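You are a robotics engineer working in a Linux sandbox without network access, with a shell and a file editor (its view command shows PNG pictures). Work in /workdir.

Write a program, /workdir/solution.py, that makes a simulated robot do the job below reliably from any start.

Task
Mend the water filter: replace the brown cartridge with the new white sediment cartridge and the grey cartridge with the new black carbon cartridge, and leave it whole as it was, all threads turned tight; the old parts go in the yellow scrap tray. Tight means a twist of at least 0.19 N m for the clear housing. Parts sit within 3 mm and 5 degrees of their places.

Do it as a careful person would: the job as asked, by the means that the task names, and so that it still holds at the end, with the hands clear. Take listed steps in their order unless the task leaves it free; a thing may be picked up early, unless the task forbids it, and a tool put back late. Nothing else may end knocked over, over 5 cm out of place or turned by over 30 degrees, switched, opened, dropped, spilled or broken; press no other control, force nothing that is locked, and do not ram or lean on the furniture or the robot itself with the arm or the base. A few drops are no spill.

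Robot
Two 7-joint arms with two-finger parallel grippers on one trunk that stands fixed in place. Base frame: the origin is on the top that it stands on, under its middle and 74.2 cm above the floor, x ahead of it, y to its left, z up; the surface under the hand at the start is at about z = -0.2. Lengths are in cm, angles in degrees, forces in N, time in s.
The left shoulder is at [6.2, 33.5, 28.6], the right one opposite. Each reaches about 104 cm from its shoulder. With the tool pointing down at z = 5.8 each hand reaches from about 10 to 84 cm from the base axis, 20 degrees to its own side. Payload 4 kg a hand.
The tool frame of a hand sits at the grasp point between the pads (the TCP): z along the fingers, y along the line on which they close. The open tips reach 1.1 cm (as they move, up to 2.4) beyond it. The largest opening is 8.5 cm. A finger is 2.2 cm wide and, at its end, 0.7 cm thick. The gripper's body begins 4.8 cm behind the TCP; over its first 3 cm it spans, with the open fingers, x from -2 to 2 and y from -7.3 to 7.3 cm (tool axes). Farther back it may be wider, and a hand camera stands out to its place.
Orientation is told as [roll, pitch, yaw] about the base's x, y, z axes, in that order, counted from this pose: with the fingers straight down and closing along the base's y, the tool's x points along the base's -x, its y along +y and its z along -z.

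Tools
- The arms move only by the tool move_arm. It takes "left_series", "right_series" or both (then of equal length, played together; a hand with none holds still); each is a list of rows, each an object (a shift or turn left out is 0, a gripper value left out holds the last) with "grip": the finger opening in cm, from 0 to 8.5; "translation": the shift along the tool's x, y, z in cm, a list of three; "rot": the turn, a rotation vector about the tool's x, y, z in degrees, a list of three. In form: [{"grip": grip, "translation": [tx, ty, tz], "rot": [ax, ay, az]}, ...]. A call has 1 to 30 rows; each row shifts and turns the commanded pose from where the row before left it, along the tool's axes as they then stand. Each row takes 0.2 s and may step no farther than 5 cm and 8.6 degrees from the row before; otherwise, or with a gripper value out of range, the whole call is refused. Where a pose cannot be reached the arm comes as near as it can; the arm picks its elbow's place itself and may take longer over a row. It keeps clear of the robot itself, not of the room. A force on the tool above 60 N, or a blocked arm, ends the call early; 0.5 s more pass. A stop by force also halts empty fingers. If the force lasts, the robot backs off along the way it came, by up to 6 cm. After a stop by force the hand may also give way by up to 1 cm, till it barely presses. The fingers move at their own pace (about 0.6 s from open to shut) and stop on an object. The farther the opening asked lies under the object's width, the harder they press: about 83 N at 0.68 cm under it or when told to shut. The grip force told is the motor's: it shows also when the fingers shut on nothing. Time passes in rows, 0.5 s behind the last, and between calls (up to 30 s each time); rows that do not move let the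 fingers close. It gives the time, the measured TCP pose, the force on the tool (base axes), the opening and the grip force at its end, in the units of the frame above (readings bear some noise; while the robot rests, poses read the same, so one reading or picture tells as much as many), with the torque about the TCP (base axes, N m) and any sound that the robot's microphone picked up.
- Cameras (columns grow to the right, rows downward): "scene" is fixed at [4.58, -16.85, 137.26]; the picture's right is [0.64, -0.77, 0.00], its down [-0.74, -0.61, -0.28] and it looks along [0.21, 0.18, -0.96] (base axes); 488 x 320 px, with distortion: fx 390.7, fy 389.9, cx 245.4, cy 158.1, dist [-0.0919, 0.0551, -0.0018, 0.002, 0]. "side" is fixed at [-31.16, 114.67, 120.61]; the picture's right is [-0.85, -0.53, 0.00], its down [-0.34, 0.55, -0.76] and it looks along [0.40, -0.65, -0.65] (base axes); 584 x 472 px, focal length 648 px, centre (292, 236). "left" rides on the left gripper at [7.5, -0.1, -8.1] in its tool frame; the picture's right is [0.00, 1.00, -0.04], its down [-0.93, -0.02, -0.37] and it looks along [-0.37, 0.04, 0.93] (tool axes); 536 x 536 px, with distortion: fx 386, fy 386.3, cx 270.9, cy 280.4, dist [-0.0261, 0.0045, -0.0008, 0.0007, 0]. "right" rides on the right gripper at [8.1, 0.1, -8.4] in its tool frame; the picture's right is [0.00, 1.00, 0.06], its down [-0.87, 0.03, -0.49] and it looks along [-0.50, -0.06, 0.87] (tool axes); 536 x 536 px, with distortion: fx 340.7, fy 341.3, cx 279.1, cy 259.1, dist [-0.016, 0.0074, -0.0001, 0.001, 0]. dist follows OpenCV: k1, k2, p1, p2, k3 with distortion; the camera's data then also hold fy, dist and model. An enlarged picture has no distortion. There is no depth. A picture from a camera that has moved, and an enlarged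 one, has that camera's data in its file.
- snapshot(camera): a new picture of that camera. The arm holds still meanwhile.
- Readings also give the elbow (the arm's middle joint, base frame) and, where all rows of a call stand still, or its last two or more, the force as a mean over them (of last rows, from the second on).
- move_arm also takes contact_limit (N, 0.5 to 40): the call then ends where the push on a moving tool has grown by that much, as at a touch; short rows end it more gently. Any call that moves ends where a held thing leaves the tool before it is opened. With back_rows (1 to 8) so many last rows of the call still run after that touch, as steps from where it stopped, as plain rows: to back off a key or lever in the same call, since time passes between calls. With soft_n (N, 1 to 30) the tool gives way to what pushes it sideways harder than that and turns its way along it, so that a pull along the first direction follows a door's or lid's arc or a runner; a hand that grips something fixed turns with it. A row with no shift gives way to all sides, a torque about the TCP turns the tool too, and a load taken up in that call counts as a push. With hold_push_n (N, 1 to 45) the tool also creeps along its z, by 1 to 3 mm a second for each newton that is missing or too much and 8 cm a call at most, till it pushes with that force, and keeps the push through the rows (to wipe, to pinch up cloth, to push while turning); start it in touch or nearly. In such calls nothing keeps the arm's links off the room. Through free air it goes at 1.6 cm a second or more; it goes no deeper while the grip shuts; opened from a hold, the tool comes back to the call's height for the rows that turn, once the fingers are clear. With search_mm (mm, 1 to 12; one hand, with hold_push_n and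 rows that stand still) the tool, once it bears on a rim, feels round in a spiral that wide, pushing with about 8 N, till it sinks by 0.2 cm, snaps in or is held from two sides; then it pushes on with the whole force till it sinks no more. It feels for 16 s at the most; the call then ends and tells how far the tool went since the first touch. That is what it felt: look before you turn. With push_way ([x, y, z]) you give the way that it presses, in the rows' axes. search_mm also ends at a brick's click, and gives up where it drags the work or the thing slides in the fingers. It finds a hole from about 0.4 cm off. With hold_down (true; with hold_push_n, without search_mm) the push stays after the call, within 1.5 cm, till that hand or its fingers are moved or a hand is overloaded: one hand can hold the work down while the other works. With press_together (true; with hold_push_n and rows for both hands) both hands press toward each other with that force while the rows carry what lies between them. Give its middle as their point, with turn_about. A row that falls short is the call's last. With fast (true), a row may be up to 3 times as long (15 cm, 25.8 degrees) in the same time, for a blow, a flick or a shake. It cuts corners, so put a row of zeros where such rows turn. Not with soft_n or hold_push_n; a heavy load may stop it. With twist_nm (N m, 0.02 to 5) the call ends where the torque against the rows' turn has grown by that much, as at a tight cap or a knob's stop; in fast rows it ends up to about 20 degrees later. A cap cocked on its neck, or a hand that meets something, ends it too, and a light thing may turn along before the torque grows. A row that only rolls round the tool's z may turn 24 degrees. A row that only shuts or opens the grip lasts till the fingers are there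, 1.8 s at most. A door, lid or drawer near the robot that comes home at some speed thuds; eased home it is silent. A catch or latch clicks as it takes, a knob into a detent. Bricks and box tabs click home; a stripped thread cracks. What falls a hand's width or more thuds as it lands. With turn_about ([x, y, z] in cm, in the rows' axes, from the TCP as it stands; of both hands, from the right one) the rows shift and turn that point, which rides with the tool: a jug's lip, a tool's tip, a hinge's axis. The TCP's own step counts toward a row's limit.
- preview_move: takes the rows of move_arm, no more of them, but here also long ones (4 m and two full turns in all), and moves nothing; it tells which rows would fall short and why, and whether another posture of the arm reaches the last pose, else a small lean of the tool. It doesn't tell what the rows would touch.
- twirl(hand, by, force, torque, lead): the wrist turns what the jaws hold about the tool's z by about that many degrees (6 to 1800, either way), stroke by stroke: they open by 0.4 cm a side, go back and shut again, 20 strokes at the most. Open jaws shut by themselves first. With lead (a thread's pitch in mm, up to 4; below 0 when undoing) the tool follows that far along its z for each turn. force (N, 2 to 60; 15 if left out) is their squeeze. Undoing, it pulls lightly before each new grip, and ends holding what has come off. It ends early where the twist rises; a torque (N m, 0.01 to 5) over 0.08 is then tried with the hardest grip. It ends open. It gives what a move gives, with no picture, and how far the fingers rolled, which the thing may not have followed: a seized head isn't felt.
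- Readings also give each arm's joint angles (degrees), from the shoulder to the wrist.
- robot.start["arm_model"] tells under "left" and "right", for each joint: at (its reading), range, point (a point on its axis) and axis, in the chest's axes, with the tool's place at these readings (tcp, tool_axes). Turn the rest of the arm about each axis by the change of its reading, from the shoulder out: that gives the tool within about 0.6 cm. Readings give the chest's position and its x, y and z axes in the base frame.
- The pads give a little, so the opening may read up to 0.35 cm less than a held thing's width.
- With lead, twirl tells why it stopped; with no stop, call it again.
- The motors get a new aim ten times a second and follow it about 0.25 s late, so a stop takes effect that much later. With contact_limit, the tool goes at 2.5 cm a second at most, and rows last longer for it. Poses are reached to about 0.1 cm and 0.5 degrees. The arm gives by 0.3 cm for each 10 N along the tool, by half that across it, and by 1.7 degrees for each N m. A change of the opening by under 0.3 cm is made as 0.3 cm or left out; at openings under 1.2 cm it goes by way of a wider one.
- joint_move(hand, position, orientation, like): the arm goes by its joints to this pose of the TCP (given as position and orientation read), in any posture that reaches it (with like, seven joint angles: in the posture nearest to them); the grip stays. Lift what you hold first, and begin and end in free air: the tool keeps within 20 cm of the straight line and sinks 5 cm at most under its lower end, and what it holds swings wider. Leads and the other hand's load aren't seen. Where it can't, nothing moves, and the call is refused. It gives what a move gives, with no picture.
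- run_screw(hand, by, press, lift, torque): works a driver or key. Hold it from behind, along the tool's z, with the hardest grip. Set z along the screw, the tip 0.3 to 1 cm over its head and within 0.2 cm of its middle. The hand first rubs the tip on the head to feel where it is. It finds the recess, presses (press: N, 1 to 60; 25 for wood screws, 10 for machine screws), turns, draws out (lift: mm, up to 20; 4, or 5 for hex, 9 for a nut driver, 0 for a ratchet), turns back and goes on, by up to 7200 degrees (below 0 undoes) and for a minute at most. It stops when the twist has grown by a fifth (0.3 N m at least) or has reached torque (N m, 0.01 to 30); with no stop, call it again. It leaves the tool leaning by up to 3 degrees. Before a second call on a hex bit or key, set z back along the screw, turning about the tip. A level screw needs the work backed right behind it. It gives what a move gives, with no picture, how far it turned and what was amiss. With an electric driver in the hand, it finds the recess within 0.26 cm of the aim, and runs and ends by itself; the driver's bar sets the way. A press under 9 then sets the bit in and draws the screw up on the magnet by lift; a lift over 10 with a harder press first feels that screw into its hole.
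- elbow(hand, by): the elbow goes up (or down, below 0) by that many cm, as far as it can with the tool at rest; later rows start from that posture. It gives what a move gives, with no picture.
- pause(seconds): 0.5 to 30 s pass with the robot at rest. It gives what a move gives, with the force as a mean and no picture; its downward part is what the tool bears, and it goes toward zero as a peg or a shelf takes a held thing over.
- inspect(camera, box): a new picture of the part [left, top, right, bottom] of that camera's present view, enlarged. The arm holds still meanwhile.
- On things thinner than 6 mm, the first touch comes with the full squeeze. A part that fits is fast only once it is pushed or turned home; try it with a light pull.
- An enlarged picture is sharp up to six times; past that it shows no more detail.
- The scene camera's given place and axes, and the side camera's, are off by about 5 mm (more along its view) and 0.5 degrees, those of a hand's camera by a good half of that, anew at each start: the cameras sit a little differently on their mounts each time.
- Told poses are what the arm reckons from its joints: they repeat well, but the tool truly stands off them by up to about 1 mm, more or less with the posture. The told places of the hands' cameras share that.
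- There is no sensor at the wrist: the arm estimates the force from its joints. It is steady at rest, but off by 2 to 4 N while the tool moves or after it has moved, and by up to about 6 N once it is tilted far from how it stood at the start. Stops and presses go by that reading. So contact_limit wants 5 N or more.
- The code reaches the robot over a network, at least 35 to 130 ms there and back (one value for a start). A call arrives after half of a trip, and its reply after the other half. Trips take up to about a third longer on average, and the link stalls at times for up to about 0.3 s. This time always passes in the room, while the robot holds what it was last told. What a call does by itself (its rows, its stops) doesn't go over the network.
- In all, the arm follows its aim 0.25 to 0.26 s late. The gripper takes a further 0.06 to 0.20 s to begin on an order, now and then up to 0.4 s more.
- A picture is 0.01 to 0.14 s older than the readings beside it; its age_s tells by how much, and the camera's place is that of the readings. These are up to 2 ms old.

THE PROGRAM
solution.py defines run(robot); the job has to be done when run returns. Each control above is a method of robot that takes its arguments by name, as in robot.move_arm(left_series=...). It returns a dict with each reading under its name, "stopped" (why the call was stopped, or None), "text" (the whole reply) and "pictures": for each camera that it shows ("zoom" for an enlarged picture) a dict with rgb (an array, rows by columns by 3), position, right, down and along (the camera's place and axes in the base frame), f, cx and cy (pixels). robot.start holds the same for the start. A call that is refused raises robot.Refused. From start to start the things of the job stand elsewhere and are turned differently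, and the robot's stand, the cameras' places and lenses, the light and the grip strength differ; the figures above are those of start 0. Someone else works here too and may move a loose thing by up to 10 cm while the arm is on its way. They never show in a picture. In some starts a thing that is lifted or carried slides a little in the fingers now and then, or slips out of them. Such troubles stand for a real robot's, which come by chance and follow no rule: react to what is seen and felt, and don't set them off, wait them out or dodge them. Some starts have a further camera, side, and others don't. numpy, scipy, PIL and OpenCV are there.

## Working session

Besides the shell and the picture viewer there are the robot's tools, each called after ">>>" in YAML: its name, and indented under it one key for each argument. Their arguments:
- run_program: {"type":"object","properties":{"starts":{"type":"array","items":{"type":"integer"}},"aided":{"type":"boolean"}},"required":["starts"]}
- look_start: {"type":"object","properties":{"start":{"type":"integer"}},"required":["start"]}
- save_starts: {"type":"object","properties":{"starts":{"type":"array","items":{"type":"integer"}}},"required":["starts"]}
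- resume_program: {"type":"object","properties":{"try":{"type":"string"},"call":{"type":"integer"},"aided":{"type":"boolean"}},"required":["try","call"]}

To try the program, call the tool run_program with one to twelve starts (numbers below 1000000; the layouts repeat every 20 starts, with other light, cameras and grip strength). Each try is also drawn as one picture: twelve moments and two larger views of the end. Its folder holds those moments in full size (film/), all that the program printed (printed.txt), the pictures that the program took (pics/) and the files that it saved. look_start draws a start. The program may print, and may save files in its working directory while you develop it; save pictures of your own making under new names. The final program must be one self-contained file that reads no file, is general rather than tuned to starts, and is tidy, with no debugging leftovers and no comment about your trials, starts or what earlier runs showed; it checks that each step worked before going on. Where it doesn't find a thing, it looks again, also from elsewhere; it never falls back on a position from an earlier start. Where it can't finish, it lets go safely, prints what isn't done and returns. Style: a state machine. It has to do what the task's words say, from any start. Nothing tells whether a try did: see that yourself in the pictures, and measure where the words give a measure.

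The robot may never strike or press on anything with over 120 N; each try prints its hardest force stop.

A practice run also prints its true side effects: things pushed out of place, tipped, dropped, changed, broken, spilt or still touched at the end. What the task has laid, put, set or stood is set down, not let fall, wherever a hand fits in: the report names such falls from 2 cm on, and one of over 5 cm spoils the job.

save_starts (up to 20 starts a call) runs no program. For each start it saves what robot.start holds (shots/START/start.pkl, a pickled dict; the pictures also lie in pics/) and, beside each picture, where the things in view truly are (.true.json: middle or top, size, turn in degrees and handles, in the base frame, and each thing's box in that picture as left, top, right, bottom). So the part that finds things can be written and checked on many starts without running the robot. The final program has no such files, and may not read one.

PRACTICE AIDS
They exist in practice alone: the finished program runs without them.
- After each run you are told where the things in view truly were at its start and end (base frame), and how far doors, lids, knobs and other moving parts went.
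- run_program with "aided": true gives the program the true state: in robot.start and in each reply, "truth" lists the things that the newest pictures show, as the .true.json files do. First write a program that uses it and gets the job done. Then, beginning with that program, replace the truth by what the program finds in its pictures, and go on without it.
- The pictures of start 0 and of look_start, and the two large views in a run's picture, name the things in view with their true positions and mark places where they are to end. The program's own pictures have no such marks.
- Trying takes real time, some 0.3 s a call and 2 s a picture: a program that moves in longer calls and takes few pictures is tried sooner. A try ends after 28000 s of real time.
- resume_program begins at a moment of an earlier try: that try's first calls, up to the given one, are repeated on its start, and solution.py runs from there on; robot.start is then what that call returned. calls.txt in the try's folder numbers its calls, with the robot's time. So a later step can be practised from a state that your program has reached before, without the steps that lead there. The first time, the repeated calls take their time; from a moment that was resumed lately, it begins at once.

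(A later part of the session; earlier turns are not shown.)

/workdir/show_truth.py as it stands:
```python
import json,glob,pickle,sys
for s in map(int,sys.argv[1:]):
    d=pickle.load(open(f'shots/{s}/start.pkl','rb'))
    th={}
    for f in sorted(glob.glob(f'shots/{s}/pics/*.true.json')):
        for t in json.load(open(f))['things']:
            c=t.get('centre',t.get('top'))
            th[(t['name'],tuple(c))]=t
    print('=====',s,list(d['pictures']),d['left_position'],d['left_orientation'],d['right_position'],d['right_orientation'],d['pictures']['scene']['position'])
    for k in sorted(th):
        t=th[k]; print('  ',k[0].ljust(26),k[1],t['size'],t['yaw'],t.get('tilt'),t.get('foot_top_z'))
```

View /workdir/view/m1.png

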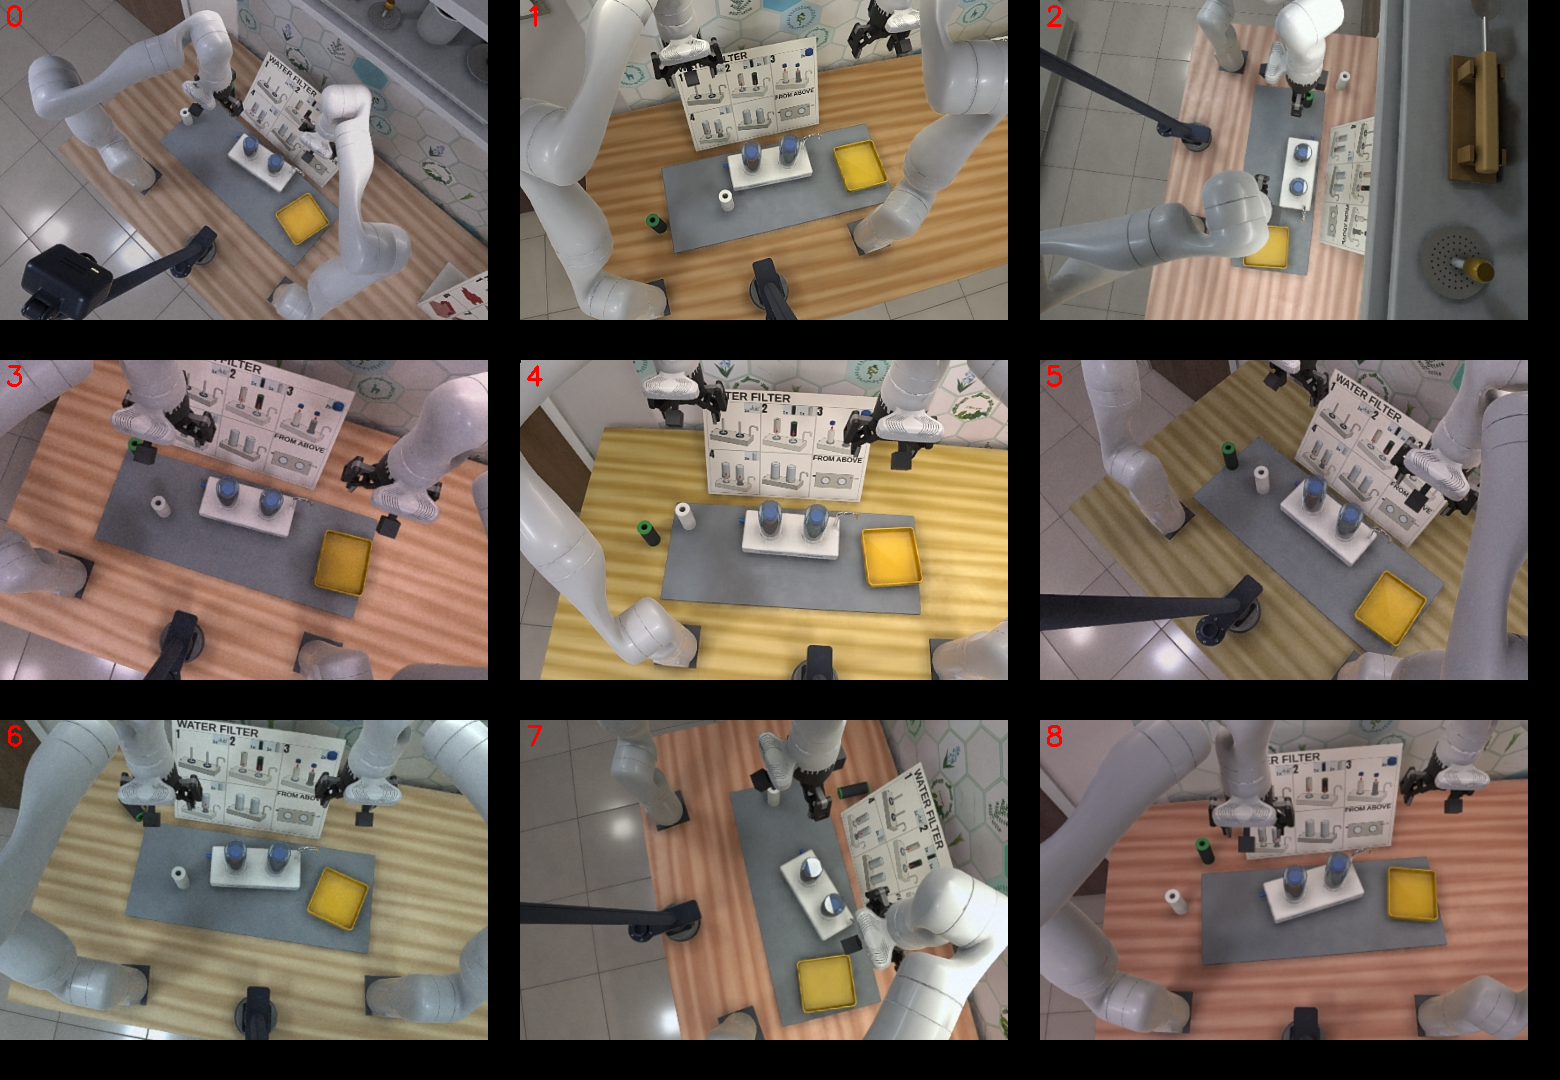

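```bash
cd /workdir; python3 show_truth.py 10 11 12 13 14 15 16 17 18 19 | grep -v -e "end cap" -e " scrap  "
```

```text
===== 10 ['scene', 'right', 'left', 'side'] [40.16, 22.48, 31.6] [-0.1, 0.0, 0.1] [43.73, -14.16, 30.61] [0.1, -0.1, 0.2] [ 58.27   2.67 106.53]
   black carbon cartridge     (23.1, 11.6, 4.8) [3.6, 3.4, 9.0] 44.0 0 [0.2, 9.3]
   brown cartridge            (42.9, 4.1, 8.6) [3.6, 3.4, 9.0] 3.0 0 [4.0, 13.1]
   clear housing              (42.9, 4.1, 10.0) [5.5, 5.5, 12.0] 3.0 0 [4.1, 16.0]
   clear housing              (53.3, 4.8, 10.0) [5.5, 5.5, 12.0] 3.0 0 [4.1, 16.0]
   grey board                 (49.9, -1.9, -0.2) [68.7, 26.6, 1.0] -7.0 0 [-0.7, 0.2]
   grey cartridge             (53.3, 4.8, 8.6) [3.6, 3.4, 9.0] 3.0 0 [4.0, 13.1]
   water filter base          (49.2, 4.5, 7.3) [29.4, 10.5, 14.2] 3.0 0 [0.2, 14.4]
   water filter leaflet       (51.5, 24.5, 12.5) [42.0, 19.3, 26.5] -8.0 0 [-0.7, 25.8]
   white sediment cartridge   (19.8, -2.6, 4.8) [3.6, 3.4, 9.0] -137.0 0 [0.2, 9.3]
   yellow scrap tray          (75.5, -3.6, 1.6) [13.7, 13.6, 2.7] -22.0 0 [0.2, 2.9]
===== 11 ['scene', 'right', 'left', 'side'] [36.55, 9.0, 42.17] [0.0, 0.0, 0.0] [41.93, -18.82, 35.33] [0.0, -0.1, 0.1] [ 17.28   4.   109.55]
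   black carbon cartridge     (29.2, 10.2, 5.9) [4.0, 3.8, 10.1] -28.0 0 [0.8, 10.9]
   brown cartridge            (39.4, 0.7, 10.1) [4.0, 3.8, 10.1] -100.0 0 [5.1, 15.2]
   clear housing              (37.3, -10.8, 12.0) [6.2, 6.1, 13.4] 107.0 0 [5.3, 18.7]
   clear housing              (39.4, 0.7, 11.9) [6.2, 6.1, 13.4] -18.0 0 [5.2, 18.6]
   grey board                 (32.2, -5.8, 0.3) [68.2, 27.0, 1.0] -91.0 0 [-0.2, 0.8]
   grey cartridge             (37.3, -10.8, 10.1) [4.0, 3.8, 10.1] -100.0 0 [5.1, 15.2]
   water filter base          (38.1, -6.3, 8.7) [32.9, 11.7, 15.9] -100.0 0 [0.8, 16.7]
   water filter leaflet       (57.6, -8.6, 13.1) [42.0, 19.3, 26.5] -92.0 0 [-0.2, 26.3]
   white sediment cartridge   (39.5, 25.6, 5.9) [4.0, 3.8, 10.1] -76.0 0 [0.8, 10.9]
   yellow scrap tray          (33.4, -31.2, 2.0) [13.2, 14.1, 2.4] 75.0 0 [0.8, 3.2]
===== 12 ['scene', 'right', 'left', 'side'] [36.52, 9.09, 36.89] [0.0, 0.0, 0.0] [31.84, -20.0, 41.29] [-0.2, 0.0, 0.2] [-13.53  -1.2  133.88]
   black carbon cartridge     (39.5, 31.3, 5.4) [3.6, 3.5, 9.1] 60.0 0 [0.8, 9.9]
   brown cartridge            (41.9, 1.3, 9.2) [3.6, 3.5, 9.1] -90.0 0 [4.7, 13.8]
   clear housing              (41.9, -9.3, 10.9) [5.6, 5.5, 12.1] 57.0 0 [4.8, 16.9]
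   clear housing              (41.9, 1.3, 10.7) [5.6, 5.5, 12.1] -90.0 0 [4.7, 16.8]
   grey board                 (36.2, -1.9, 0.3) [67.1, 26.2, 1.0] -92.0 0 [-0.1, 0.8]
   grey cartridge             (41.9, -9.3, 9.2) [3.6, 3.5, 9.1] -90.0 0 [4.7, 13.8]
   water filter base          (41.9, -5.1, 8.0) [29.7, 10.6, 14.3] -90.0 0 [0.8, 15.1]
   water filter leaflet       (61.8, -2.5, 13.1) [42.0, 19.3, 26.5] -95.0 0 [-0.1, 26.4]
   white sediment cartridge   (42.4, 23.1, 5.4) [3.6, 3.5, 9.1] 78.0 0 [0.8, 9.9]
   yellow scrap tray          (36.8, -27.8, 2.0) [13.2, 13.2, 2.4] -167.0 0 [0.8, 3.2]
===== 13 ['scene', 'right', 'left', 'side'] [33.74, 16.56, 40.19] [0.0, -0.1, 0.0] [44.13, -13.04, 33.63] [-0.1, 0.0, 0.1] [  9.88  12.82 101.61]
   black carbon cartridge     (31.2, 20.8, 5.1) [3.5, 3.3, 8.8] -127.0 0 [0.7, 9.5]
   brown cartridge            (34.2, 5.6, 8.8) [3.5, 3.3, 8.8] -90.0 0 [4.4, 13.2]
   clear housing              (34.2, 5.6, 10.2) [5.4, 5.3, 11.7] -90.0 0 [4.4, 16.1]
   clear housing              (34.3, -4.5, 10.2) [5.4, 5.3, 11.7] -90.0 0 [4.4, 16.1]
   grey board                 (27.9, -0.4, 0.2) [65.2, 26.7, 1.0] -92.0 0 [-0.3, 0.7]
   grey cartridge             (34.3, -4.5, 8.8) [3.5, 3.3, 8.8] -90.0 0 [4.4, 13.2]
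   water filter base          (34.3, -0.5, 7.6) [28.6, 10.2, 13.8] -90.0 0 [0.7, 14.5]
   water filter leaflet       (53.0, -2.8, 13.0) [42.0, 19.3, 26.5] -90.0 0 [-0.3, 26.2]
   white sediment cartridge   (38.6, 28.0, 5.1) [3.5, 3.3, 8.8] 83.0 0 [0.7, 9.5]
   yellow scrap tray          (27.8, -23.8, 1.9) [12.5, 14.7, 2.6] 97.0 0 [0.7, 3.2]
===== 14 ['scene', 'right', 'left', 'side'] [34.03, 16.09, 40.95] [0.0, 0.0, 0.1] [34.87, -14.18, 39.81] [0.0, 0.0, 0.0] [ 10.64 -13.06 141.77]
   black carbon cartridge     (19.7, 27.6, 5.8) [4.0, 3.8, 10.1] 139.0 0 [0.8, 10.9]
   brown cartridge            (34.7, 5.5, 10.1) [4.0, 3.8, 10.1] -104.0 0 [5.0, 15.1]
   clear housing              (31.9, -5.8, 11.7) [6.1, 6.1, 13.4] -104.0 0 [5.1, 18.4]
   clear housing              (34.7, 5.5, 11.8) [6.1, 6.1, 13.4] 13.0 0 [5.2, 18.5]
   grey board                 (27.6, -2.4, 0.3) [65.9, 27.3, 1.0] -86.0 0 [-0.2, 0.8]
   grey cartridge             (31.9, -5.8, 10.1) [4.0, 3.8, 10.1] -104.0 0 [5.0, 15.1]
   water filter base          (33.0, -1.4, 8.7) [32.7, 11.7, 15.8] -104.0 0 [0.8, 16.6]
   water filter leaflet       (54.0, -4.9, 13.1) [42.0, 19.3, 26.5] -88.0 0 [-0.2, 26.3]
   white sediment cartridge   (48.3, 23.9, 4.8) [4.0, 3.8, 10.1] 145.0 0 [-0.2, 9.9]
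   yellow scrap tray          (30.7, -26.9, 2.0) [13.8, 13.8, 2.4] 97.0 0 [0.8, 3.2]
===== 15 ['scene', 'right', 'left', 'side'] [33.98, 16.2, 42.38] [0.0, -0.1, 0.1] [33.23, -17.46, 41.01] [0.1, -0.1, 0.1] [ 12.3  -14.52 101.96]
   black carbon cartridge     (44.4, 24.0, 5.7) [3.9, 3.8, 9.9] -137.0 0 [0.7, 10.6]
   brown cartridge            (40.3, 3.7, 9.8) [3.9, 3.8, 9.9] -70.0 0 [4.9, 14.8]
   clear housing              (40.3, 3.7, 11.6) [6.0, 6.0, 13.1] 139.0 0 [5.1, 18.2]
   clear housing              (44.2, -7.1, 11.4) [6.0, 6.0, 13.1] -70.0 0 [4.9, 18.0]
   grey board                 (35.8, 0.2, 0.2) [66.3, 27.8, 1.0] -87.0 0 [-0.3, 0.7]
   grey cartridge             (44.2, -7.1, 9.8) [3.9, 3.8, 9.9] -70.0 0 [4.9, 14.8]
   water filter base          (42.6, -2.8, 8.5) [32.1, 11.4, 15.5] -70.0 0 [0.7, 16.2]
   white sediment cartridge   (33.4, 24.6, 5.7) [3.9, 3.8, 9.9] -130.0 0 [0.7, 10.6]
   yellow scrap tray          (35.8, -23.0, 2.0) [13.1, 13.1, 2.5] 164.0 0 [0.7, 3.2]
===== 16 ['scene', 'right', 'left', 'side'] [54.35, -1.11, 28.49] [0.0, 0.0, 0.0] [40.53, -47.86, 35.91] [0.0, 0.0, 0.0] [ 26.94 -26.55 102.86]
   black carbon cartridge     (33.6, 13.0, 4.7) [3.8, 3.6, 9.4] -76.0 0 [0.0, 9.4]
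   brown cartridge            (35.7, -10.2, 8.6) [3.8, 3.6, 9.4] -95.0 0 [3.9, 13.3]
   clear housing              (34.7, -21.0, 10.2) [5.7, 5.7, 12.5] -95.0 0 [3.9, 16.4]
   clear housing              (35.7, -10.2, 10.4) [5.7, 5.7, 12.5] 150.0 0 [4.1, 16.6]
   grey board                 (31.9, -14.6, -0.5) [64.7, 26.5, 0.9] -95.0 0 [-1.0, 0.0]
   grey cartridge             (34.7, -21.0, 8.6) [3.8, 3.6, 9.4] -95.0 0 [3.9, 13.3]
   water filter base          (35.1, -16.8, 7.3) [30.6, 10.9, 14.7] -95.0 0 [0.0, 14.7]
   water filter leaflet       (57.9, -13.6, 12.3) [42.0, 19.3, 26.5] -93.0 0 [-1.0, 25.6]
   white sediment cartridge   (38.7, 3.9, 4.7) [3.8, 3.6, 9.4] -163.0 0 [0.0, 9.4]
   yellow scrap tray          (27.8, -39.9, 1.2) [12.0, 13.0, 2.4] -7.0 0 [0.0, 2.4]
===== 17 ['scene', 'right', 'left', 'side'] [42.26, 18.24, 37.63] [0.0, 0.0, 0.2] [41.44, -19.92, 33.11] [0.1, -0.1, -0.1] [ 10.6  -13.99 104.01]
   black carbon cartridge     (44.0, 20.4, 4.6) [3.6, 3.4, 9.0] -7.0 0 [0.1, 9.2]
   brown cartridge            (39.4, 1.3, 8.4) [3.6, 3.4, 9.0] -87.0 0 [3.9, 13.0]
   clear housing              (39.4, 1.3, 9.9) [5.5, 5.5, 12.0] -87.0 0 [3.9, 15.9]
   clear housing              (39.9, -9.2, 9.9) [5.5, 5.5, 12.0] -87.0 0 [3.9, 15.9]
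   grey board                 (35.8, -1.7, -0.4) [69.8, 26.1, 1.0] -86.0 0 [-0.8, 0.1]
   grey cartridge             (39.9, -9.2, 8.4) [3.6, 3.4, 9.0] -87.0 0 [3.9, 13.0]
   water filter base          (39.7, -5.0, 7.2) [29.4, 10.5, 14.2] -87.0 0 [0.1, 14.3]
   water filter leaflet       (61.8, -1.6, 12.4) [42.0, 19.3, 26.5] -87.0 0 [-0.8, 25.7]
   white sediment cartridge   (29.3, 24.3, 4.6) [3.6, 3.4, 9.0] -64.0 0 [0.1, 9.2]
   yellow scrap tray          (38.6, -29.1, 1.3) [13.7, 14.3, 2.4] 96.0 0 [0.1, 2.5]
===== 18 ['scene', 'right', 'left', 'side'] [35.21, 13.22, 37.65] [0.0, 0.0, 0.0] [35.77, -11.69, 38.68] [0.0, 0.0, 0.0] [  5.76  -2.43 109.64]
   black carbon cartridge     (34.0, 42.8, 4.7) [4.0, 3.8, 10.0] 18.0 0 [-0.3, 9.7]
   brown cartridge            (37.9, 7.2, 9.9) [4.0, 3.8, 10.0] -98.0 0 [4.9, 14.9]
   clear housing              (36.3, -4.2, 11.8) [6.1, 6.0, 13.3] 151.0 0 [5.2, 18.4]
   clear housing              (37.9, 7.2, 11.6) [6.1, 6.0, 13.3] -98.0 0 [5.0, 18.2]
   grey board                 (30.5, 2.1, 0.2) [66.2, 27.5, 1.0] -92.0 0 [-0.3, 0.7]
   grey cartridge             (36.3, -4.2, 9.9) [4.0, 3.8, 10.0] -98.0 0 [4.9, 14.9]
   water filter base          (36.9, 0.3, 8.6) [32.5, 11.6, 15.7] -98.0 0 [0.7, 16.4]
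   water filter leaflet       (56.5, -0.3, 13.0) [42.0, 19.3, 26.5] -93.0 0 [-0.3, 26.3]
   white sediment cartridge   (42.4, 29.3, 5.7) [4.0, 3.8, 10.0] -113.0 0 [0.7, 10.7]
   yellow scrap tray          (29.6, -23.7, 1.9) [13.3, 14.7, 2.4] 88.0 0 [0.7, 3.1]
===== 19 ['scene', 'right', 'left', 'side'] [34.24, 15.58, 40.68] [0.0, 0.0, 0.0] [40.93, -20.91, 37.1] [0.0, -0.1, 0.0] [  8.8   -7.84 104.79]
   black carbon cartridge     (43.1, 36.5, 5.3) [3.9, 3.8, 9.9] 41.0 0 [0.4, 10.3]
   brown cartridge            (42.2, 6.0, 9.5) [3.9, 3.8, 9.9] -105.0 0 [4.5, 14.4]
   clear housing              (39.1, -5.0, 11.1) [6.0, 6.0, 13.1] -105.0 0 [4.6, 17.7]
   clear housing              (42.2, 6.0, 11.1) [6.0, 6.0, 13.1] -105.0 0 [4.6, 17.7]
   grey board                 (35.9, 2.0, -0.1) [69.9, 26.2, 0.9] -86.0 0 [-0.5, 0.4]
   grey cartridge             (39.1, -5.0, 9.5) [3.9, 3.8, 9.9] -105.0 0 [4.5, 14.4]
   water filter base          (40.4, -0.6, 8.1) [32.1, 11.4, 15.5] -105.0 0 [0.4, 15.9]
   water filter leaflet       (61.9, 4.9, 12.7) [42.0, 19.3, 26.5] -84.0 0 [-0.5, 26.0]
   white sediment cartridge   (40.1, 25.0, 5.3) [3.9, 3.8, 9.9] 144.0 0 [0.4, 10.3]
   yellow scrap tray          (38.0, -25.1, 1.6) [12.1, 13.6, 2.5] -176.0 0 [0.4, 2.9]
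```

View /workdir/view/m2.png

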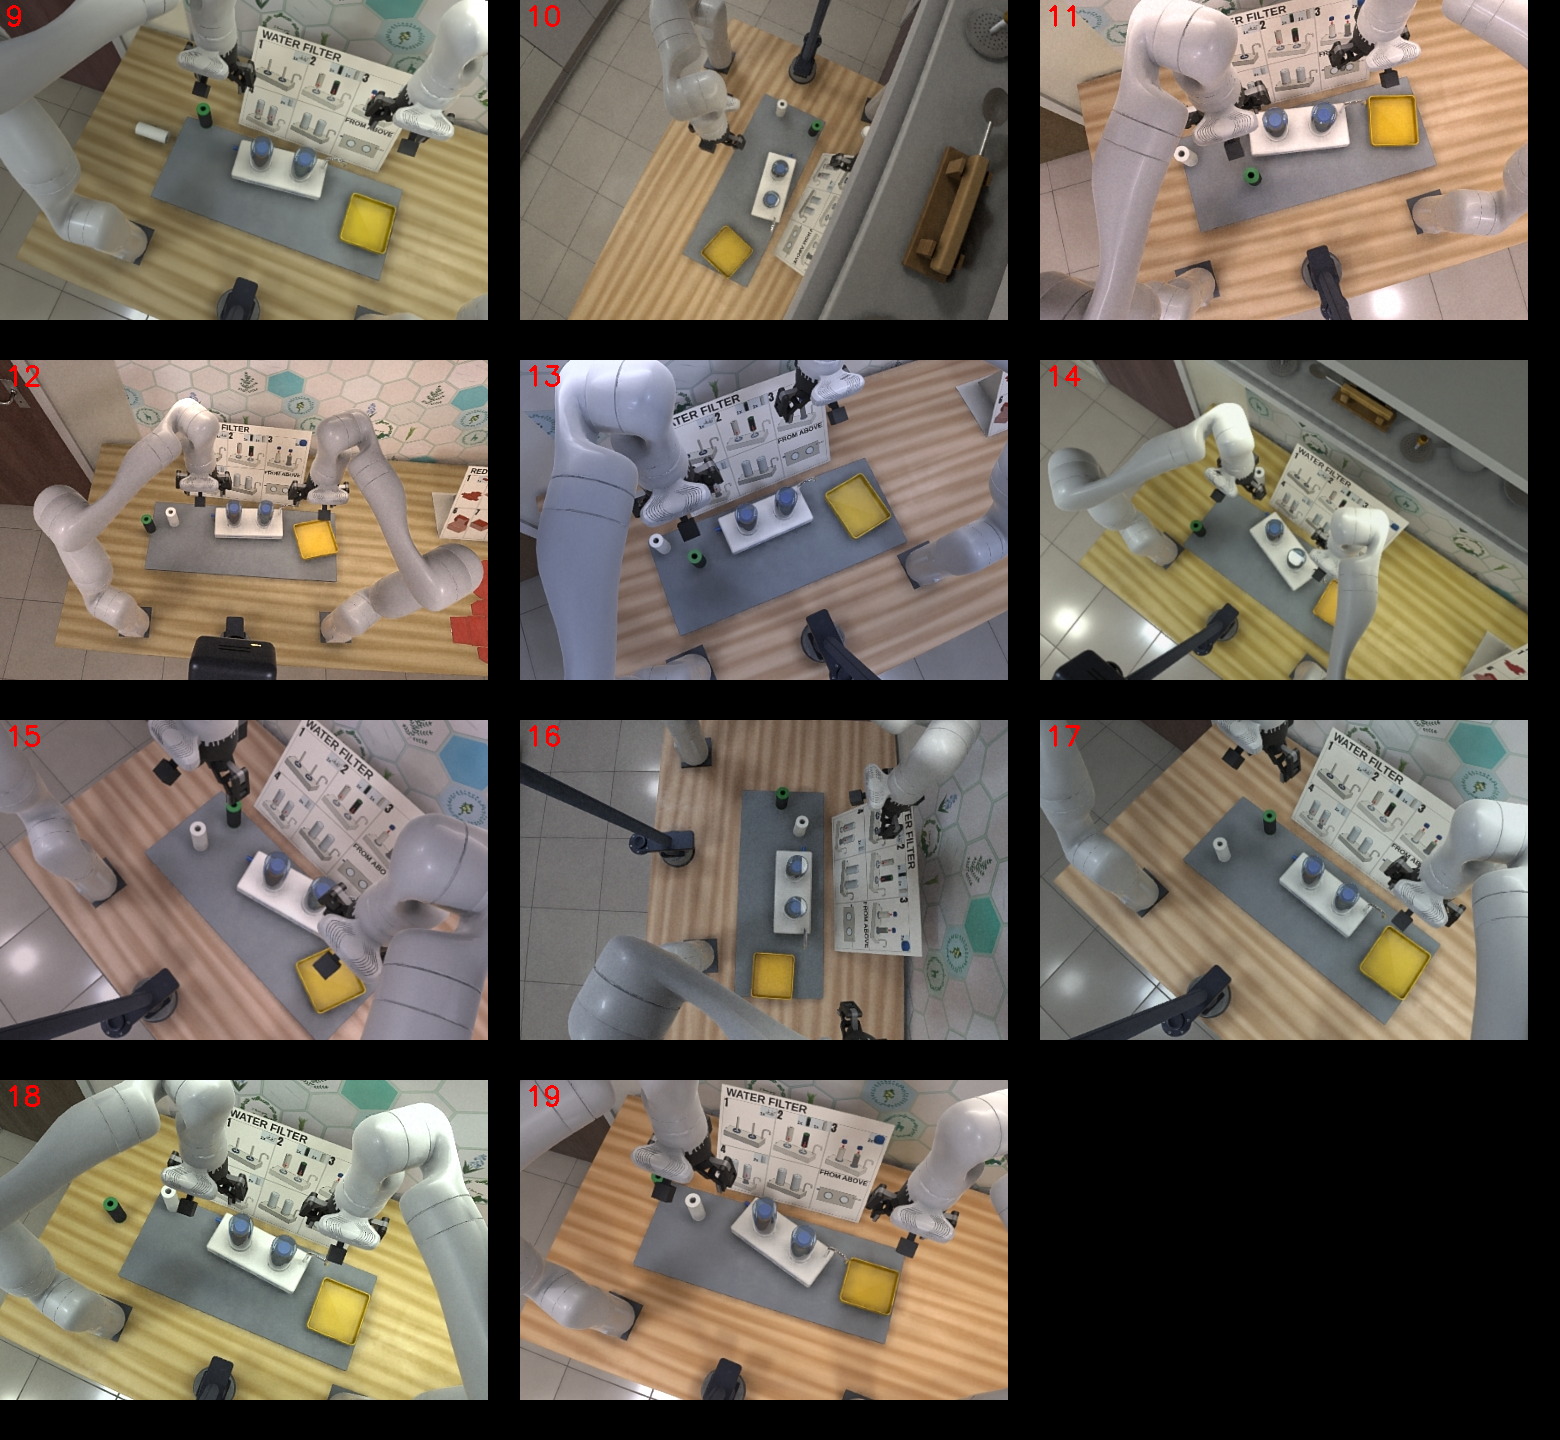

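>>> save_starts:
  starts: [20,21,22,23,24,25,26,27,28,29,30,31,32,33,34,35,36,37,38,39]

```text
shots/20: start.pkl, pics/000_scene.true.json, pics/000_right.true.json, pics/000_left.true.json, pics/000_side.true.json
shots/21: start.pkl, pics/000_scene.true.json, pics/000_right.true.json, pics/000_left.true.json, pics/000_side.true.json
shots/22: start.pkl, pics/000_scene.true.json, pics/000_right.true.json, pics/000_left.true.json, pics/000_side.true.json
shots/23: start.pkl, pics/000_scene.true.json, pics/000_right.true.json, pics/000_left.true.json, pics/000_side.true.json
shots/24: start.pkl, pics/000_scene.true.json, pics/000_right.true.json, pics/000_left.true.json, pics/000_side.true.json
shots/25: start.pkl, pics/000_scene.true.json, pics/000_right.true.json, pics/000_left.true.json, pics/000_side.true.json
shots/26: start.pkl, pics/000_scene.true.json, pics/000_right.true.json, pics/000_left.true.json, pics/000_side.true.json
shots/27: start.pkl, pics/000_scene.true.json, pics/000_right.true.json, pics/000_left.true.json, pics/000_side.true.json
shots/28: start.pkl, pics/000_scene.true.json, pics/000_right.true.json, pics/000_left.true.json, pics/000_side.true.json
shots/29: start.pkl, pics/000_scene.true.json, pics/000_right.true.json, pics/000_left.true.json, pics/000_side.true.json
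shots/30: start.pkl, pics/000_scene.true.json, pics/000_right.true.json, pics/000_left.true.json, pics/000_side.true.json
shots/31: start.pkl, pics/000_scene.true.json, pics/000_right.true.json, pics/000_left.true.json, pics/000_side.true.json
shots/32: start.pkl, pics/000_scene.true.json, pics/000_right.true.json, pics/000_left.true.json, pics/000_side.true.json
shots/33: start.pkl, pics/000_scene.true.json, pics/000_right.true.json, pics/000_left.true.json, pics/000_side.true.json
shots/34: start.pkl, pics/000_scene.true.json, pics/000_right.true.json, pics/000_left.true.json, pics/000_side.true.json
shots/35: start.pkl, pics/000_scene.true.json, pics/000_right.true.json, pics/000_left.true.json, pics/000_side.true.json
shots/36: start.pkl, pics/000_scene.true.json, pics/000_right.true.json, pics/000_left.true.json, pics/000_side.true.json
shots/37: start.pkl, pics/000_scene.true.json, pics/000_right.true.json, pics/000_left.true.json, pics/000_side.true.json
shots/38: start.pkl, pics/000_scene.true.json, pics/000_right.true.json, pics/000_left.true.json, pics/000_side.true.json
shots/39: start.pkl, pics/000_scene.true.json, pics/000_right.true.json, pics/000_left.true.json, pics/000_side.true.json
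```

```bash
cd /workdir; cat > brief.py <<'E'
import json,glob,pickle,sys
def truth(s):
    th={}
    for f in sorted(glob.glob(f'shots/{s}/pics/*.true.json')):
        for t in json.load(open(f))['things']:
            c=t.get('centre',t.get('top'))
            th[(t['name'],tuple(c))]=t
    return list(th.values())
if __name__=='__main__':
  for s in map(int,sys.argv[1:]):
    d=pickle.load(open(f'shots/{s}/start.pkl','rb'))
    T=truth(s)
    o=f"{s} {'S' if 'side' in d['pictures'] else '-'}"
    for n,k in (('brown cartridge','br'),('grey cartridge','gr'),('white sediment cartridge','W'),('black carbon cartridge','B'),('yellow scrap tray','T'),('water filter leaflet','L')):
        for t in T:
            if t['name']==n:
                o+=f" {k}({t['centre'][0]:.0f},{t['centre'][1]:.0f})"+(f"LY{t['yaw']:.0f}/{t['tilt']}" if t['tilt'] else '')+(f"h{t['size'][2]}" if k=='br' else '')
    known={'brown cartridge','grey cartridge','white sediment cartridge','black carbon cartridge','yellow scrap tray','water filter leaflet','scrap','blue end cap','clear housing','grey board','water filter base'}
    o+=' '+str([ (t['name'],t.get('centre')) for t in T if t['name'] not in known])
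    print(o)
E
python3 brief.py $(seq 0 39)
```

```text
0 S br(37,8)h8.8 gr(37,-2) W(33,34) B(51,29) T(30,-21) L(55,0) []
1 S br(36,-6)h9.4 gr(35,-16) W(27,5) B(26,26) T(27,-38) L(56,-11) []
2 S br(40,-1)h9.5 gr(40,-12) W(50,31) B(38,21) T(34,-33) L(60,-7) []
3 S br(37,-0)h8.8 gr(37,-10) W(30,15) B(42,26) T(31,-32) L(57,0) []
4 S br(36,13)h9.3 gr(36,2) W(38,35) B(33,44) T(32,-19) L(57,10) []
5 S br(34,4)h9.6 gr(33,-8) W(30,19) B(30,31) T(25,-29) L(53,-3) []
6 S br(39,7)h9.1 gr(39,-4) W(34,21) B(56,38)LY133/90 T(31,-21) L(61,3) []
7 S br(37,-1)h9.0 gr(39,-11) W(37,25) B(60,20)LY84/90 T(32,-29) L(61,-7) []
8 S br(37,3)h9.5 gr(40,-8) W(34,34) B(49,27) T(38,-30) L(61,-4) []
9 S br(38,7)h9.3 gr(38,-3) W(37,40)LY0/90 B(45,26) T(32,-25) L(58,-3) []
10 S br(43,4)h9.0 gr(53,5) W(20,-3) B(23,12) T(76,-4) L(52,24) []
11 S br(39,1)h10.1 gr(37,-11) W(40,26) B(29,10) T(33,-31) L(58,-9) []
12 S br(42,1)h9.1 gr(42,-9) W(42,23) B(40,31) T(37,-28) L(62,-2) []
13 S br(34,6)h8.8 gr(34,-4) W(39,28) B(31,21) T(28,-24) L(53,-3) []
14 S br(35,6)h10.1 gr(32,-6) W(48,24) B(20,28) T(31,-27) L(54,-5) []
15 S br(40,4)h9.9 gr(44,-7) W(33,25) B(44,24) T(36,-23) []
16 S br(36,-10)h9.4 gr(35,-21) W(39,4) B(34,13) T(28,-40) L(58,-14) []
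17 S br(39,1)h9.0 gr(40,-9) W(29,24) B(44,20) T(39,-29) L(62,-2) []
18 S br(38,7)h10.0 gr(36,-4) W(42,29) B(34,43) T(30,-24) L(56,-0) []
19 S br(42,6)h9.9 gr(39,-5) W(40,25) B(43,36) T(38,-25) L(62,5) []
20 S br(37,8)h8.8 gr(37,-2) W(33,34) B(51,29) T(30,-21) L(55,0) []
21 S br(36,-6)h9.4 gr(35,-16) W(27,5) B(26,26) T(27,-38) L(56,-11) []
22 S br(40,-1)h9.5 gr(40,-12) W(50,31) B(38,21) T(34,-33) L(60,-7) []
23 S br(37,-0)h8.8 gr(37,-10) W(30,15) B(42,26) T(31,-32) L(57,0) []
24 S br(36,13)h9.3 gr(36,2) W(38,35) B(33,44) T(32,-19) L(57,10) []
25 S br(34,4)h9.6 gr(33,-8) W(30,19) B(30,31) T(25,-29) L(53,-3) []
26 S br(39,7)h9.1 gr(39,-4) W(34,21) B(56,37)LY130/90 T(31,-21) L(61,3) []
27 S br(37,-1)h9.0 gr(39,-11) W(37,25) B(60,20)LY90/90 T(32,-29) L(61,-7) []
28 S br(37,3)h9.5 gr(40,-8) W(34,34) B(49,27) T(38,-30) L(61,-4) []
29 S br(38,7)h9.3 gr(38,-3) W(37,39)LY0/90 B(45,26) T(32,-25) L(58,-3) []
30 S br(43,4)h9.0 gr(53,5) W(20,-3) B(23,12) L(52,24) []
31 S br(39,1)h10.1 gr(37,-11) W(40,26) B(29,10) T(33,-31) L(58,-9) []
32 S br(42,1)h9.1 gr(42,-9) W(42,23) B(40,31) T(37,-28) L(62,-2) []
33 S br(34,6)h8.8 gr(34,-5) W(39,28) B(31,21) T(28,-24) L(53,-3) []
34 S br(35,6)h10.1 gr(32,-6) W(48,24) B(20,28) T(31,-27) L(54,-5) []
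35 S br(40,4)h9.9 gr(44,-7) W(33,25) B(44,24) T(36,-23) L(63,4) []
36 S br(36,-10)h9.4 gr(35,-21) W(39,4) B(34,13) T(28,-40) L(58,-14) []
37 S br(39,1)h9.0 gr(40,-9) W(29,24) B(44,20) T(39,-29) L(62,-2) []
38 S br(38,7)h10.0 gr(36,-4) W(42,29) B(34,43) T(30,-24) L(56,-0) []
39 S br(42,6)h9.9 gr(39,-5) W(40,25) B(43,36) T(38,-25) L(62,5) []
```

```bash
cd /workdir; cat > lib0.py <<'E'
import numpy as np, cv2, pickle
from scipy.spatial.transform import Rotation as Rot
R0=np.diag([-1.,1.,-1.])
def ori(rpy): return Rot.from_euler('xyz',rpy,degrees=True).as_matrix()@R0
def rpy(R): return Rot.from_matrix(R@R0.T).as_euler('xyz',degrees=True)
class B:
    def __init__(s,robot):
        s.r=robot; s.last=robot.start; s.n=0
    def pose(s,h): return np.array(s.last[h+'_position'],float), ori(s.last[h+'_orientation'])
    def rows(s,h,p,R=None,grip=None,step=4.,rs=8.):
        p0,Ra=s.pose(h)
        if R is None: R=Ra
        p=np.array(p,float)
        rv=Rot.from_matrix(Ra.T@R).as_rotvec()
        n=int(max(1,np.ceil(np.linalg.norm(p-p0)/step),np.ceil(np.degrees(np.linalg.norm(rv))/rs)))
        out=[];Rc=Ra
        for i in range(n):
            r={'translation':list(map(float,Rc.T@(p-p0)/n)),'rot':list(map(float,np.degrees(rv)/n))}
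            if grip is not None: r['grip']=grip
            out.append(r); Rc=Rc@Rot.from_rotvec(rv/n).as_matrix()
        return out
    def call(s,name,show=True,**k):
        s.last=getattr(s.r,name)(**k) if name not in('snapshot','inspect','preview_move') else s.last
        return s.last
    def show(s,h,tag=''):
        L=s.last
        print(tag,'t',L['t'],L[h+'_position'],L[h+'_orientation'],'F',L[h+'_contact_force'],'T',L[h+'_wrist_torque'],'w',L[h+'_width'],'g',L[h+'_grip_force'],'j',L[h+'_joint angles'],'STOP',L['stopped'],{k:v for k,v in L.items() if not k.startswith(('left_','right_','chest')) and k not in('t','text','pictures','stopped','truth','arm_model')})
    def go(s,h,p,R=None,grip=None,step=4.,**k):
        rows=s.rows(h,p,R,grip,step)
        for i in range(0,len(rows),30):
            s.last=s.r.move_arm(**{h+'_series':rows[i:i+30]},**k)
            if s.last['stopped']: break
        s.show(h,'go'); return s.last
    def raw(s,h,rows,**k):
        s.last=s.r.move_arm(**{h+'_series':rows},**k); s.show(h,'raw'); return s.last
    def grip(s,h,g):
        return s.raw(h,[{'grip':g}])
    def save(s,name,pic):
        cv2.imwrite(name+'.png',pic['rgb'][:,:,::-1]); pickle.dump(pic,open(name+'.pkl','wb'))
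def things(rep,name):
    T=rep['truth']
    if isinstance(T,dict): T=T['things']
    return [t for t in T if t['name']==name]
E
cat lib0.py > solution.py; cat >> solution.py <<'E'
import time
def run(robot):
    b=B(robot)
    print(robot.start['truth'])
    print([m for m in dir(robot) if not m.startswith('_')])
    b.go('right',[30,-35,35])
    print(b.last['text']); print(b.last.keys(), b.last['pictures'].keys())
    # leaflet
    b.go('left',[33,0,33],ori([0,-25,0]))
    b.save('leaf',robot.snapshot(camera='left')['pictures']['left'])
    for i,box in enumerate(([0,100,280,380],[256,100,536,380],[130,100,410,380])):
        r=robot.inspect(camera='left',box=box)
        b.save(f'leafz{i}',r['pictures']['zoom'])
        print(r['text'],{k:(v if k!='rgb' else v.shape) for k,v in r['pictures']['zoom'].items()})
    b.go('left',[24,3,25],ori([0,-25,0]))
    b.go('left',[24,3,16],ori([0,-50,0]))
    b.save('side',robot.snapshot(camera='left')['pictures']['left'])
    b.go('left',[24,3,25],ori([0,-25,0]))
    b.save('side2',robot.snapshot(camera='left')['pictures']['left'])
    b.go('left',[36.8,7.7,25],ori([0,0,0]))
    b.save('top',robot.snapshot(camera='left')['pictures']['left'])
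E
```

```text
(no output)
```

>>> run_program:
  starts: [0]
  aided: true

```text
start 0: the program ran to its end; ended at 12 s after 13 calls; force stops 0; side effects: none; picture: runs/003_start0/film.png
truly, at the start (base frame, cm): white sediment cartridge middle [32.7, 34.4, 5.2], turned -34.0 degrees; black carbon cartridge middle [51.3, 29.2, 4.2], turned -144.0 degrees; blue end cap middle [36.8, 7.7, 14.2], turned -87.0 degrees; clear housing middle [36.8, 7.7, 10.5], turned 164.0 degrees; blue end cap middle [37.3, -2.5, 14.2], turned -87.0 degrees; clear housing middle [37.3, -2.5, 10.4], turned -18.0 degrees; brown cartridge middle [36.8, 7.7, 8.9], turned -87.0 degrees; grey cartridge middle [37.3, -2.5, 8.9], turned -87.0 degrees; scrap top [30.2, -20.8, 1.2], turned 71.0 degrees; water filter leaflet middle [55.3, 0.5, 13.1], turned -94.0 degrees; water filter base middle [37.1, 1.5, 7.7], turned -87.0 degrees; yellow scrap tray middle [30.2, -20.8, 2.0], turned 71.0 degrees; grey board middle [30.7, 3.5, 0.3], turned -94.0 degrees
truly, at the end (base frame, cm): white sediment cartridge middle [32.7, 34.4, 5.2], turned -34.0 degrees; black carbon cartridge middle [51.3, 29.2, 4.2], turned -144.0 degrees; blue end cap middle [36.8, 7.7, 14.2], turned -87.0 degrees; clear housing middle [36.8, 7.7, 10.5], turned 164.0 degrees; blue end cap middle [37.3, -2.5, 14.2], turned -87.0 degrees; clear housing middle [37.3, -2.5, 10.4], turned -18.0 degrees; brown cartridge middle [36.8, 7.7, 8.9], turned -87.0 degrees; grey cartridge middle [37.3, -2.5, 8.9], turned -87.0 degrees; scrap top [30.2, -20.8, 1.2], turned 71.0 degrees; water filter base middle [37.1, 1.5, 7.7], turned -87.0 degrees; water filter leaflet middle [55.3, 0.5, 13.1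], turned -94.0 degrees; grey board middle [30.7, 3.5, 0.3], turned -94.0 degrees; yellow scrap tray middle [30.2, -20.8, 2.0], turned 71.0 degrees
0, 1.0]]
dict_keys(['stopped', 'text', 't', 'left_position', 'left_orientation', 'left_contact_force', 'left_wrist_torque', 'left_width', 'left_grip_force', 'left_joint angles', 'left_elbow', 'right_position', 'right_orientation', 'right_contact_force', 'right_wrist_torque', 'right_width', 'right_grip_force', 'right_joint angles', 'right_elbow', "right joints allow a turn about the tool's z of", 'chest position', 'chest axes', 'truth', 'pictures']) dict_keys([])
go t 4.6 [32.98, -0.01, 32.98] [0.1, -24.7, 0.4] F [-1.2, -0.1, -0.9] T [0.14, -0.36, -0.01] w 8.52 g 0.0 j [49.6, 9.1, -20.2, 98.3, 28.7, 66.9, 100.3] STOP None {"left joints allow a turn about the tool's z of": [80.0, -280.0]}
1.88 times; it has an f, cx and cy of its own {'position': array([22.88, -0.11, 37.27]), 'right': array([-0.0227,  0.999 ,  0.0377]), 'down': array([ 0.6902, -0.0116,  0.7235]), 'along': array([ 0.7231,  0.0425, -0.6893]), 'f': 726.2, 'cx': 518.8, 'cy': 344.9, 'age_s': 0.1, 'rgb': (536, 536, 3)}
1.89 times; it has an f, cx and cy of its own {'position': array([22.89, -0.09, 37.27]), 'right': array([-0.0227,  0.999 ,  0.0374]), 'down': array([ 0.6903, -0.0113,  0.7234]), 'along': array([ 0.7231,  0.0423, -0.6894]), 'f': 728.7, 'cx': 28.4, 'cy': 345.0, 'age_s': 0.107, 'rgb': (536, 536, 3)}
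1.90 times; it has an f, cx and cy of its own {'position': array([22.89, -0.08, 37.27]), 'right': array([-0.0228,  0.999 ,  0.0373]), 'down': array([ 0.6904, -0.0112,  0.7234]), 'along': array([ 0.723 ,  0.0423, -0.6894]), 'f': 733.1, 'cx': 269.9, 'cy': 345.3, 'age_s': 0.09, 'rgb': (536, 536, 3)}
go t 6.6 [24.08, 3.06, 25.0] [0.1, -25.3, -0.3] F [-1.4, 0.5, -0.9] T [0.06, -0.4, -0.13] w 8.52 g 0.0 j [57.7, 7.0, -25.2, 117.3, 33.8, 57.8, 78.8] STOP None {"left joints allow a turn about the tool's z of": [100.0, -250.0]}
go t 8.3 [24.04, 3.0, 15.96] [-0.4, -49.9, 0.2] F [-2.6, -0.2, -2.5] T [0.17, -0.5, -0.2] w 8.52 g 0.1 j [95.8, 28.8, -6.1, 132.1, 66.8, 58.5, 21.4] STOP None {"left joints allow a turn about the tool's z of": [160.0, -330.0]}
go t 10.1 [23.96, 2.92, 25.05] [-0.3, -25.2, -0.1] F [-1.1, 0.7, -1.8] T [0.16, -0.25, -0.26] w 8.52 g 0.1 j [57.2, 7.0, -25.9, 117.3, 33.7, 57.6, 78.5] STOP None {"left joints allow a turn about the tool's z of": [100.0, -250.0]}
go t 11.9 [36.83, 7.82, 24.98] [0.0, 0.3, 0.4] F [0.0, 0.6, -0.6] T [0.13, -0.14, 0.09] w 8.52 g 0.0 j [13.0, 19.2, -34.5, 98.1, 11.4, 66.5, 129.0] STOP None {"left joints allow a turn about the tool's z of": [100.0, -360.0]}
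```

```bash
cd /workdir/runs/003_start0; ls . pics film; cat calls.txt; head -c 5000 printed.txt | tail -c 2600; python3 -c "
import cv2,numpy as np
I=[cv2.imread(n+'.png') for n in ['leaf','leafz0','leafz1','side','side2','top']]
I=[cv2.rotate(i,cv2.ROTATE_180) for i in I]
cv2.imwrite('/workdir/view/a.png',np.vstack([np.hstack(I[:3]),np.hstack(I[3:])]))"
```

```text
.:
calls.txt
film
film.png
leaf.pkl
leaf.png
leafz0.pkl
leafz0.png
leafz1.pkl
leafz1.png
leafz2.pkl
leafz2.png
pics
printed.txt
side.pkl
side.png
side2.pkl
side2.png
solution.py
top.pkl
top.png

film:
00_0s.png
01_0s.png
02_5s.png
03_5s.png
04_5s.png
05_5s.png
06_10s.png
07_10s.png
08_10s.png
09_10s.png
10_12s.png
11_12s.png

pics:
000_left.json
000_left.png
000_right.json
000_right.png
000_scene.json
000_scene.png
000_side.json
000_side.png
003_left.json
003_left.png
004_zoom.json
004_zoom.png
005_zoom.json
005_zoom.png
006_zoom.json
006_zoom.png
010_left.json
010_left.png
012_left.json
012_left.png
015_left.json
015_left.png
1 2.9 s move_arm
2 4.6 s move_arm
3 4.7 s snapshot
4 4.8 s inspect
5 5.0 s inspect
6 5.1 s inspect
7 6.6 s move_arm
8 8.3 s move_arm
9 8.4 s snapshot
10 10.1 s move_arm
11 10.3 s snapshot
12 11.9 s move_arm
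13 12.0 s snapshot
]
right_width: 8.52
right_grip_force: 0.0
right_joint angles: [32.7, -12.7, 29.3, 108.1, 6.1, 83.0, 175.3]
right_elbow: [-1.21, -38.31, 69.7]
right joints allow a turn about the tool's z of: [360.0, 0.0]
chest position: [0.0, -0.0, 28.56]
chest axes: [[1.0, 0.0, 0.0], [0.0, 1.0, 0.0], [0.0, 0.0, 1.0]]
dict_keys(['stopped', 'text', 't', 'left_position', 'left_orientation', 'left_contact_force', 'left_wrist_torque', 'left_width', 'left_grip_force', 'left_joint angles', 'left_elbow', 'right_position', 'right_orientation', 'right_contact_force', 'right_wrist_torque', 'right_width', 'right_grip_force', 'right_joint angles', 'right_elbow', "right joints allow a turn about the tool's z of", 'chest position', 'chest axes', 'truth', 'pictures']) dict_keys([])
go t 4.6 [32.98, -0.01, 32.98] [0.1, -24.7, 0.4] F [-1.2, -0.1, -0.9] T [0.14, -0.36, -0.01] w 8.52 g 0.0 j [49.6, 9.1, -20.2, 98.3, 28.7, 66.9, 100.3] STOP None {"left joints allow a turn about the tool's z of": [80.0, -280.0]}
1.88 times; it has an f, cx and cy of its own {'position': array([22.88, -0.11, 37.27]), 'right': array([-0.0227,  0.999 ,  0.0377]), 'down': array([ 0.6902, -0.0116,  0.7235]), 'along': array([ 0.7231,  0.0425, -0.6893]), 'f': 726.2, 'cx': 518.8, 'cy': 344.9, 'age_s': 0.1, 'rgb': (536, 536, 3)}
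1.89 times; it has an f, cx and cy of its own {'position': array([22.89, -0.09, 37.27]), 'right': array([-0.0227,  0.999 ,  0.0374]), 'down': array([ 0.6903, -0.0113,  0.7234]), 'along': array([ 0.7231,  0.0423, -0.6894]), 'f': 728.7, 'cx': 28.4, 'cy': 345.0, 'age_s': 0.107, 'rgb': (536, 536, 3)}
1.90 times; it has an f, cx and cy of its own {'position': array([22.89, -0.08, 37.27]), 'right': array([-0.0228,  0.999 ,  0.0373]), 'down': array([ 0.6904, -0.0112,  0.7234]), 'along': array([ 0.723 ,  0.0423, -0.6894]), 'f': 733.1, 'cx': 269.9, 'cy': 345.3, 'age_s': 0.09, 'rgb': (536, 536, 3)}
go t 6.6 [24.08, 3.06, 25.0] [0.1, -25.3, -0.3] F [-1.4, 0.5, -0.9] T [0.06, -0.4, -0.13] w 8.52 g 0.0 j [57.7, 7.0, -25.2, 117.3, 33.8, 57.8, 78.8] STOP None {"left joints allow a turn about the tool's z of": [100.0, -250.0]}
go t 8.3 [24.04, 3.0, 15.96] [-0.4, -49.9, 0.2] F [-2.6, -0.2, -2.5] T [0.17, -0.5, -0.2] w 8.52 g 0.1 j [95.8, 28.8, -6.1, 132.1, 66.8, 58.5, 21.4] STOP None {"left joints allow a turn about the tool's z of": [160.0, -330.0]}
go t 10.1 [23.96, 2.92, 25.05] [-0.3, -25.2, -0.1] F [-1.1, 0.7, -1.8] T [0.16, -0.25, -0.26] w 8.52 g 0.1 j [57.2, 7.0, -25.9, 117.3, 33.7, 57.6, 78.5] STOP None {"left joints allow a turn about the tool's z of": [100.0, -250.0]}
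go t 11.9 [36.83, 7.82, 24.98] [
```

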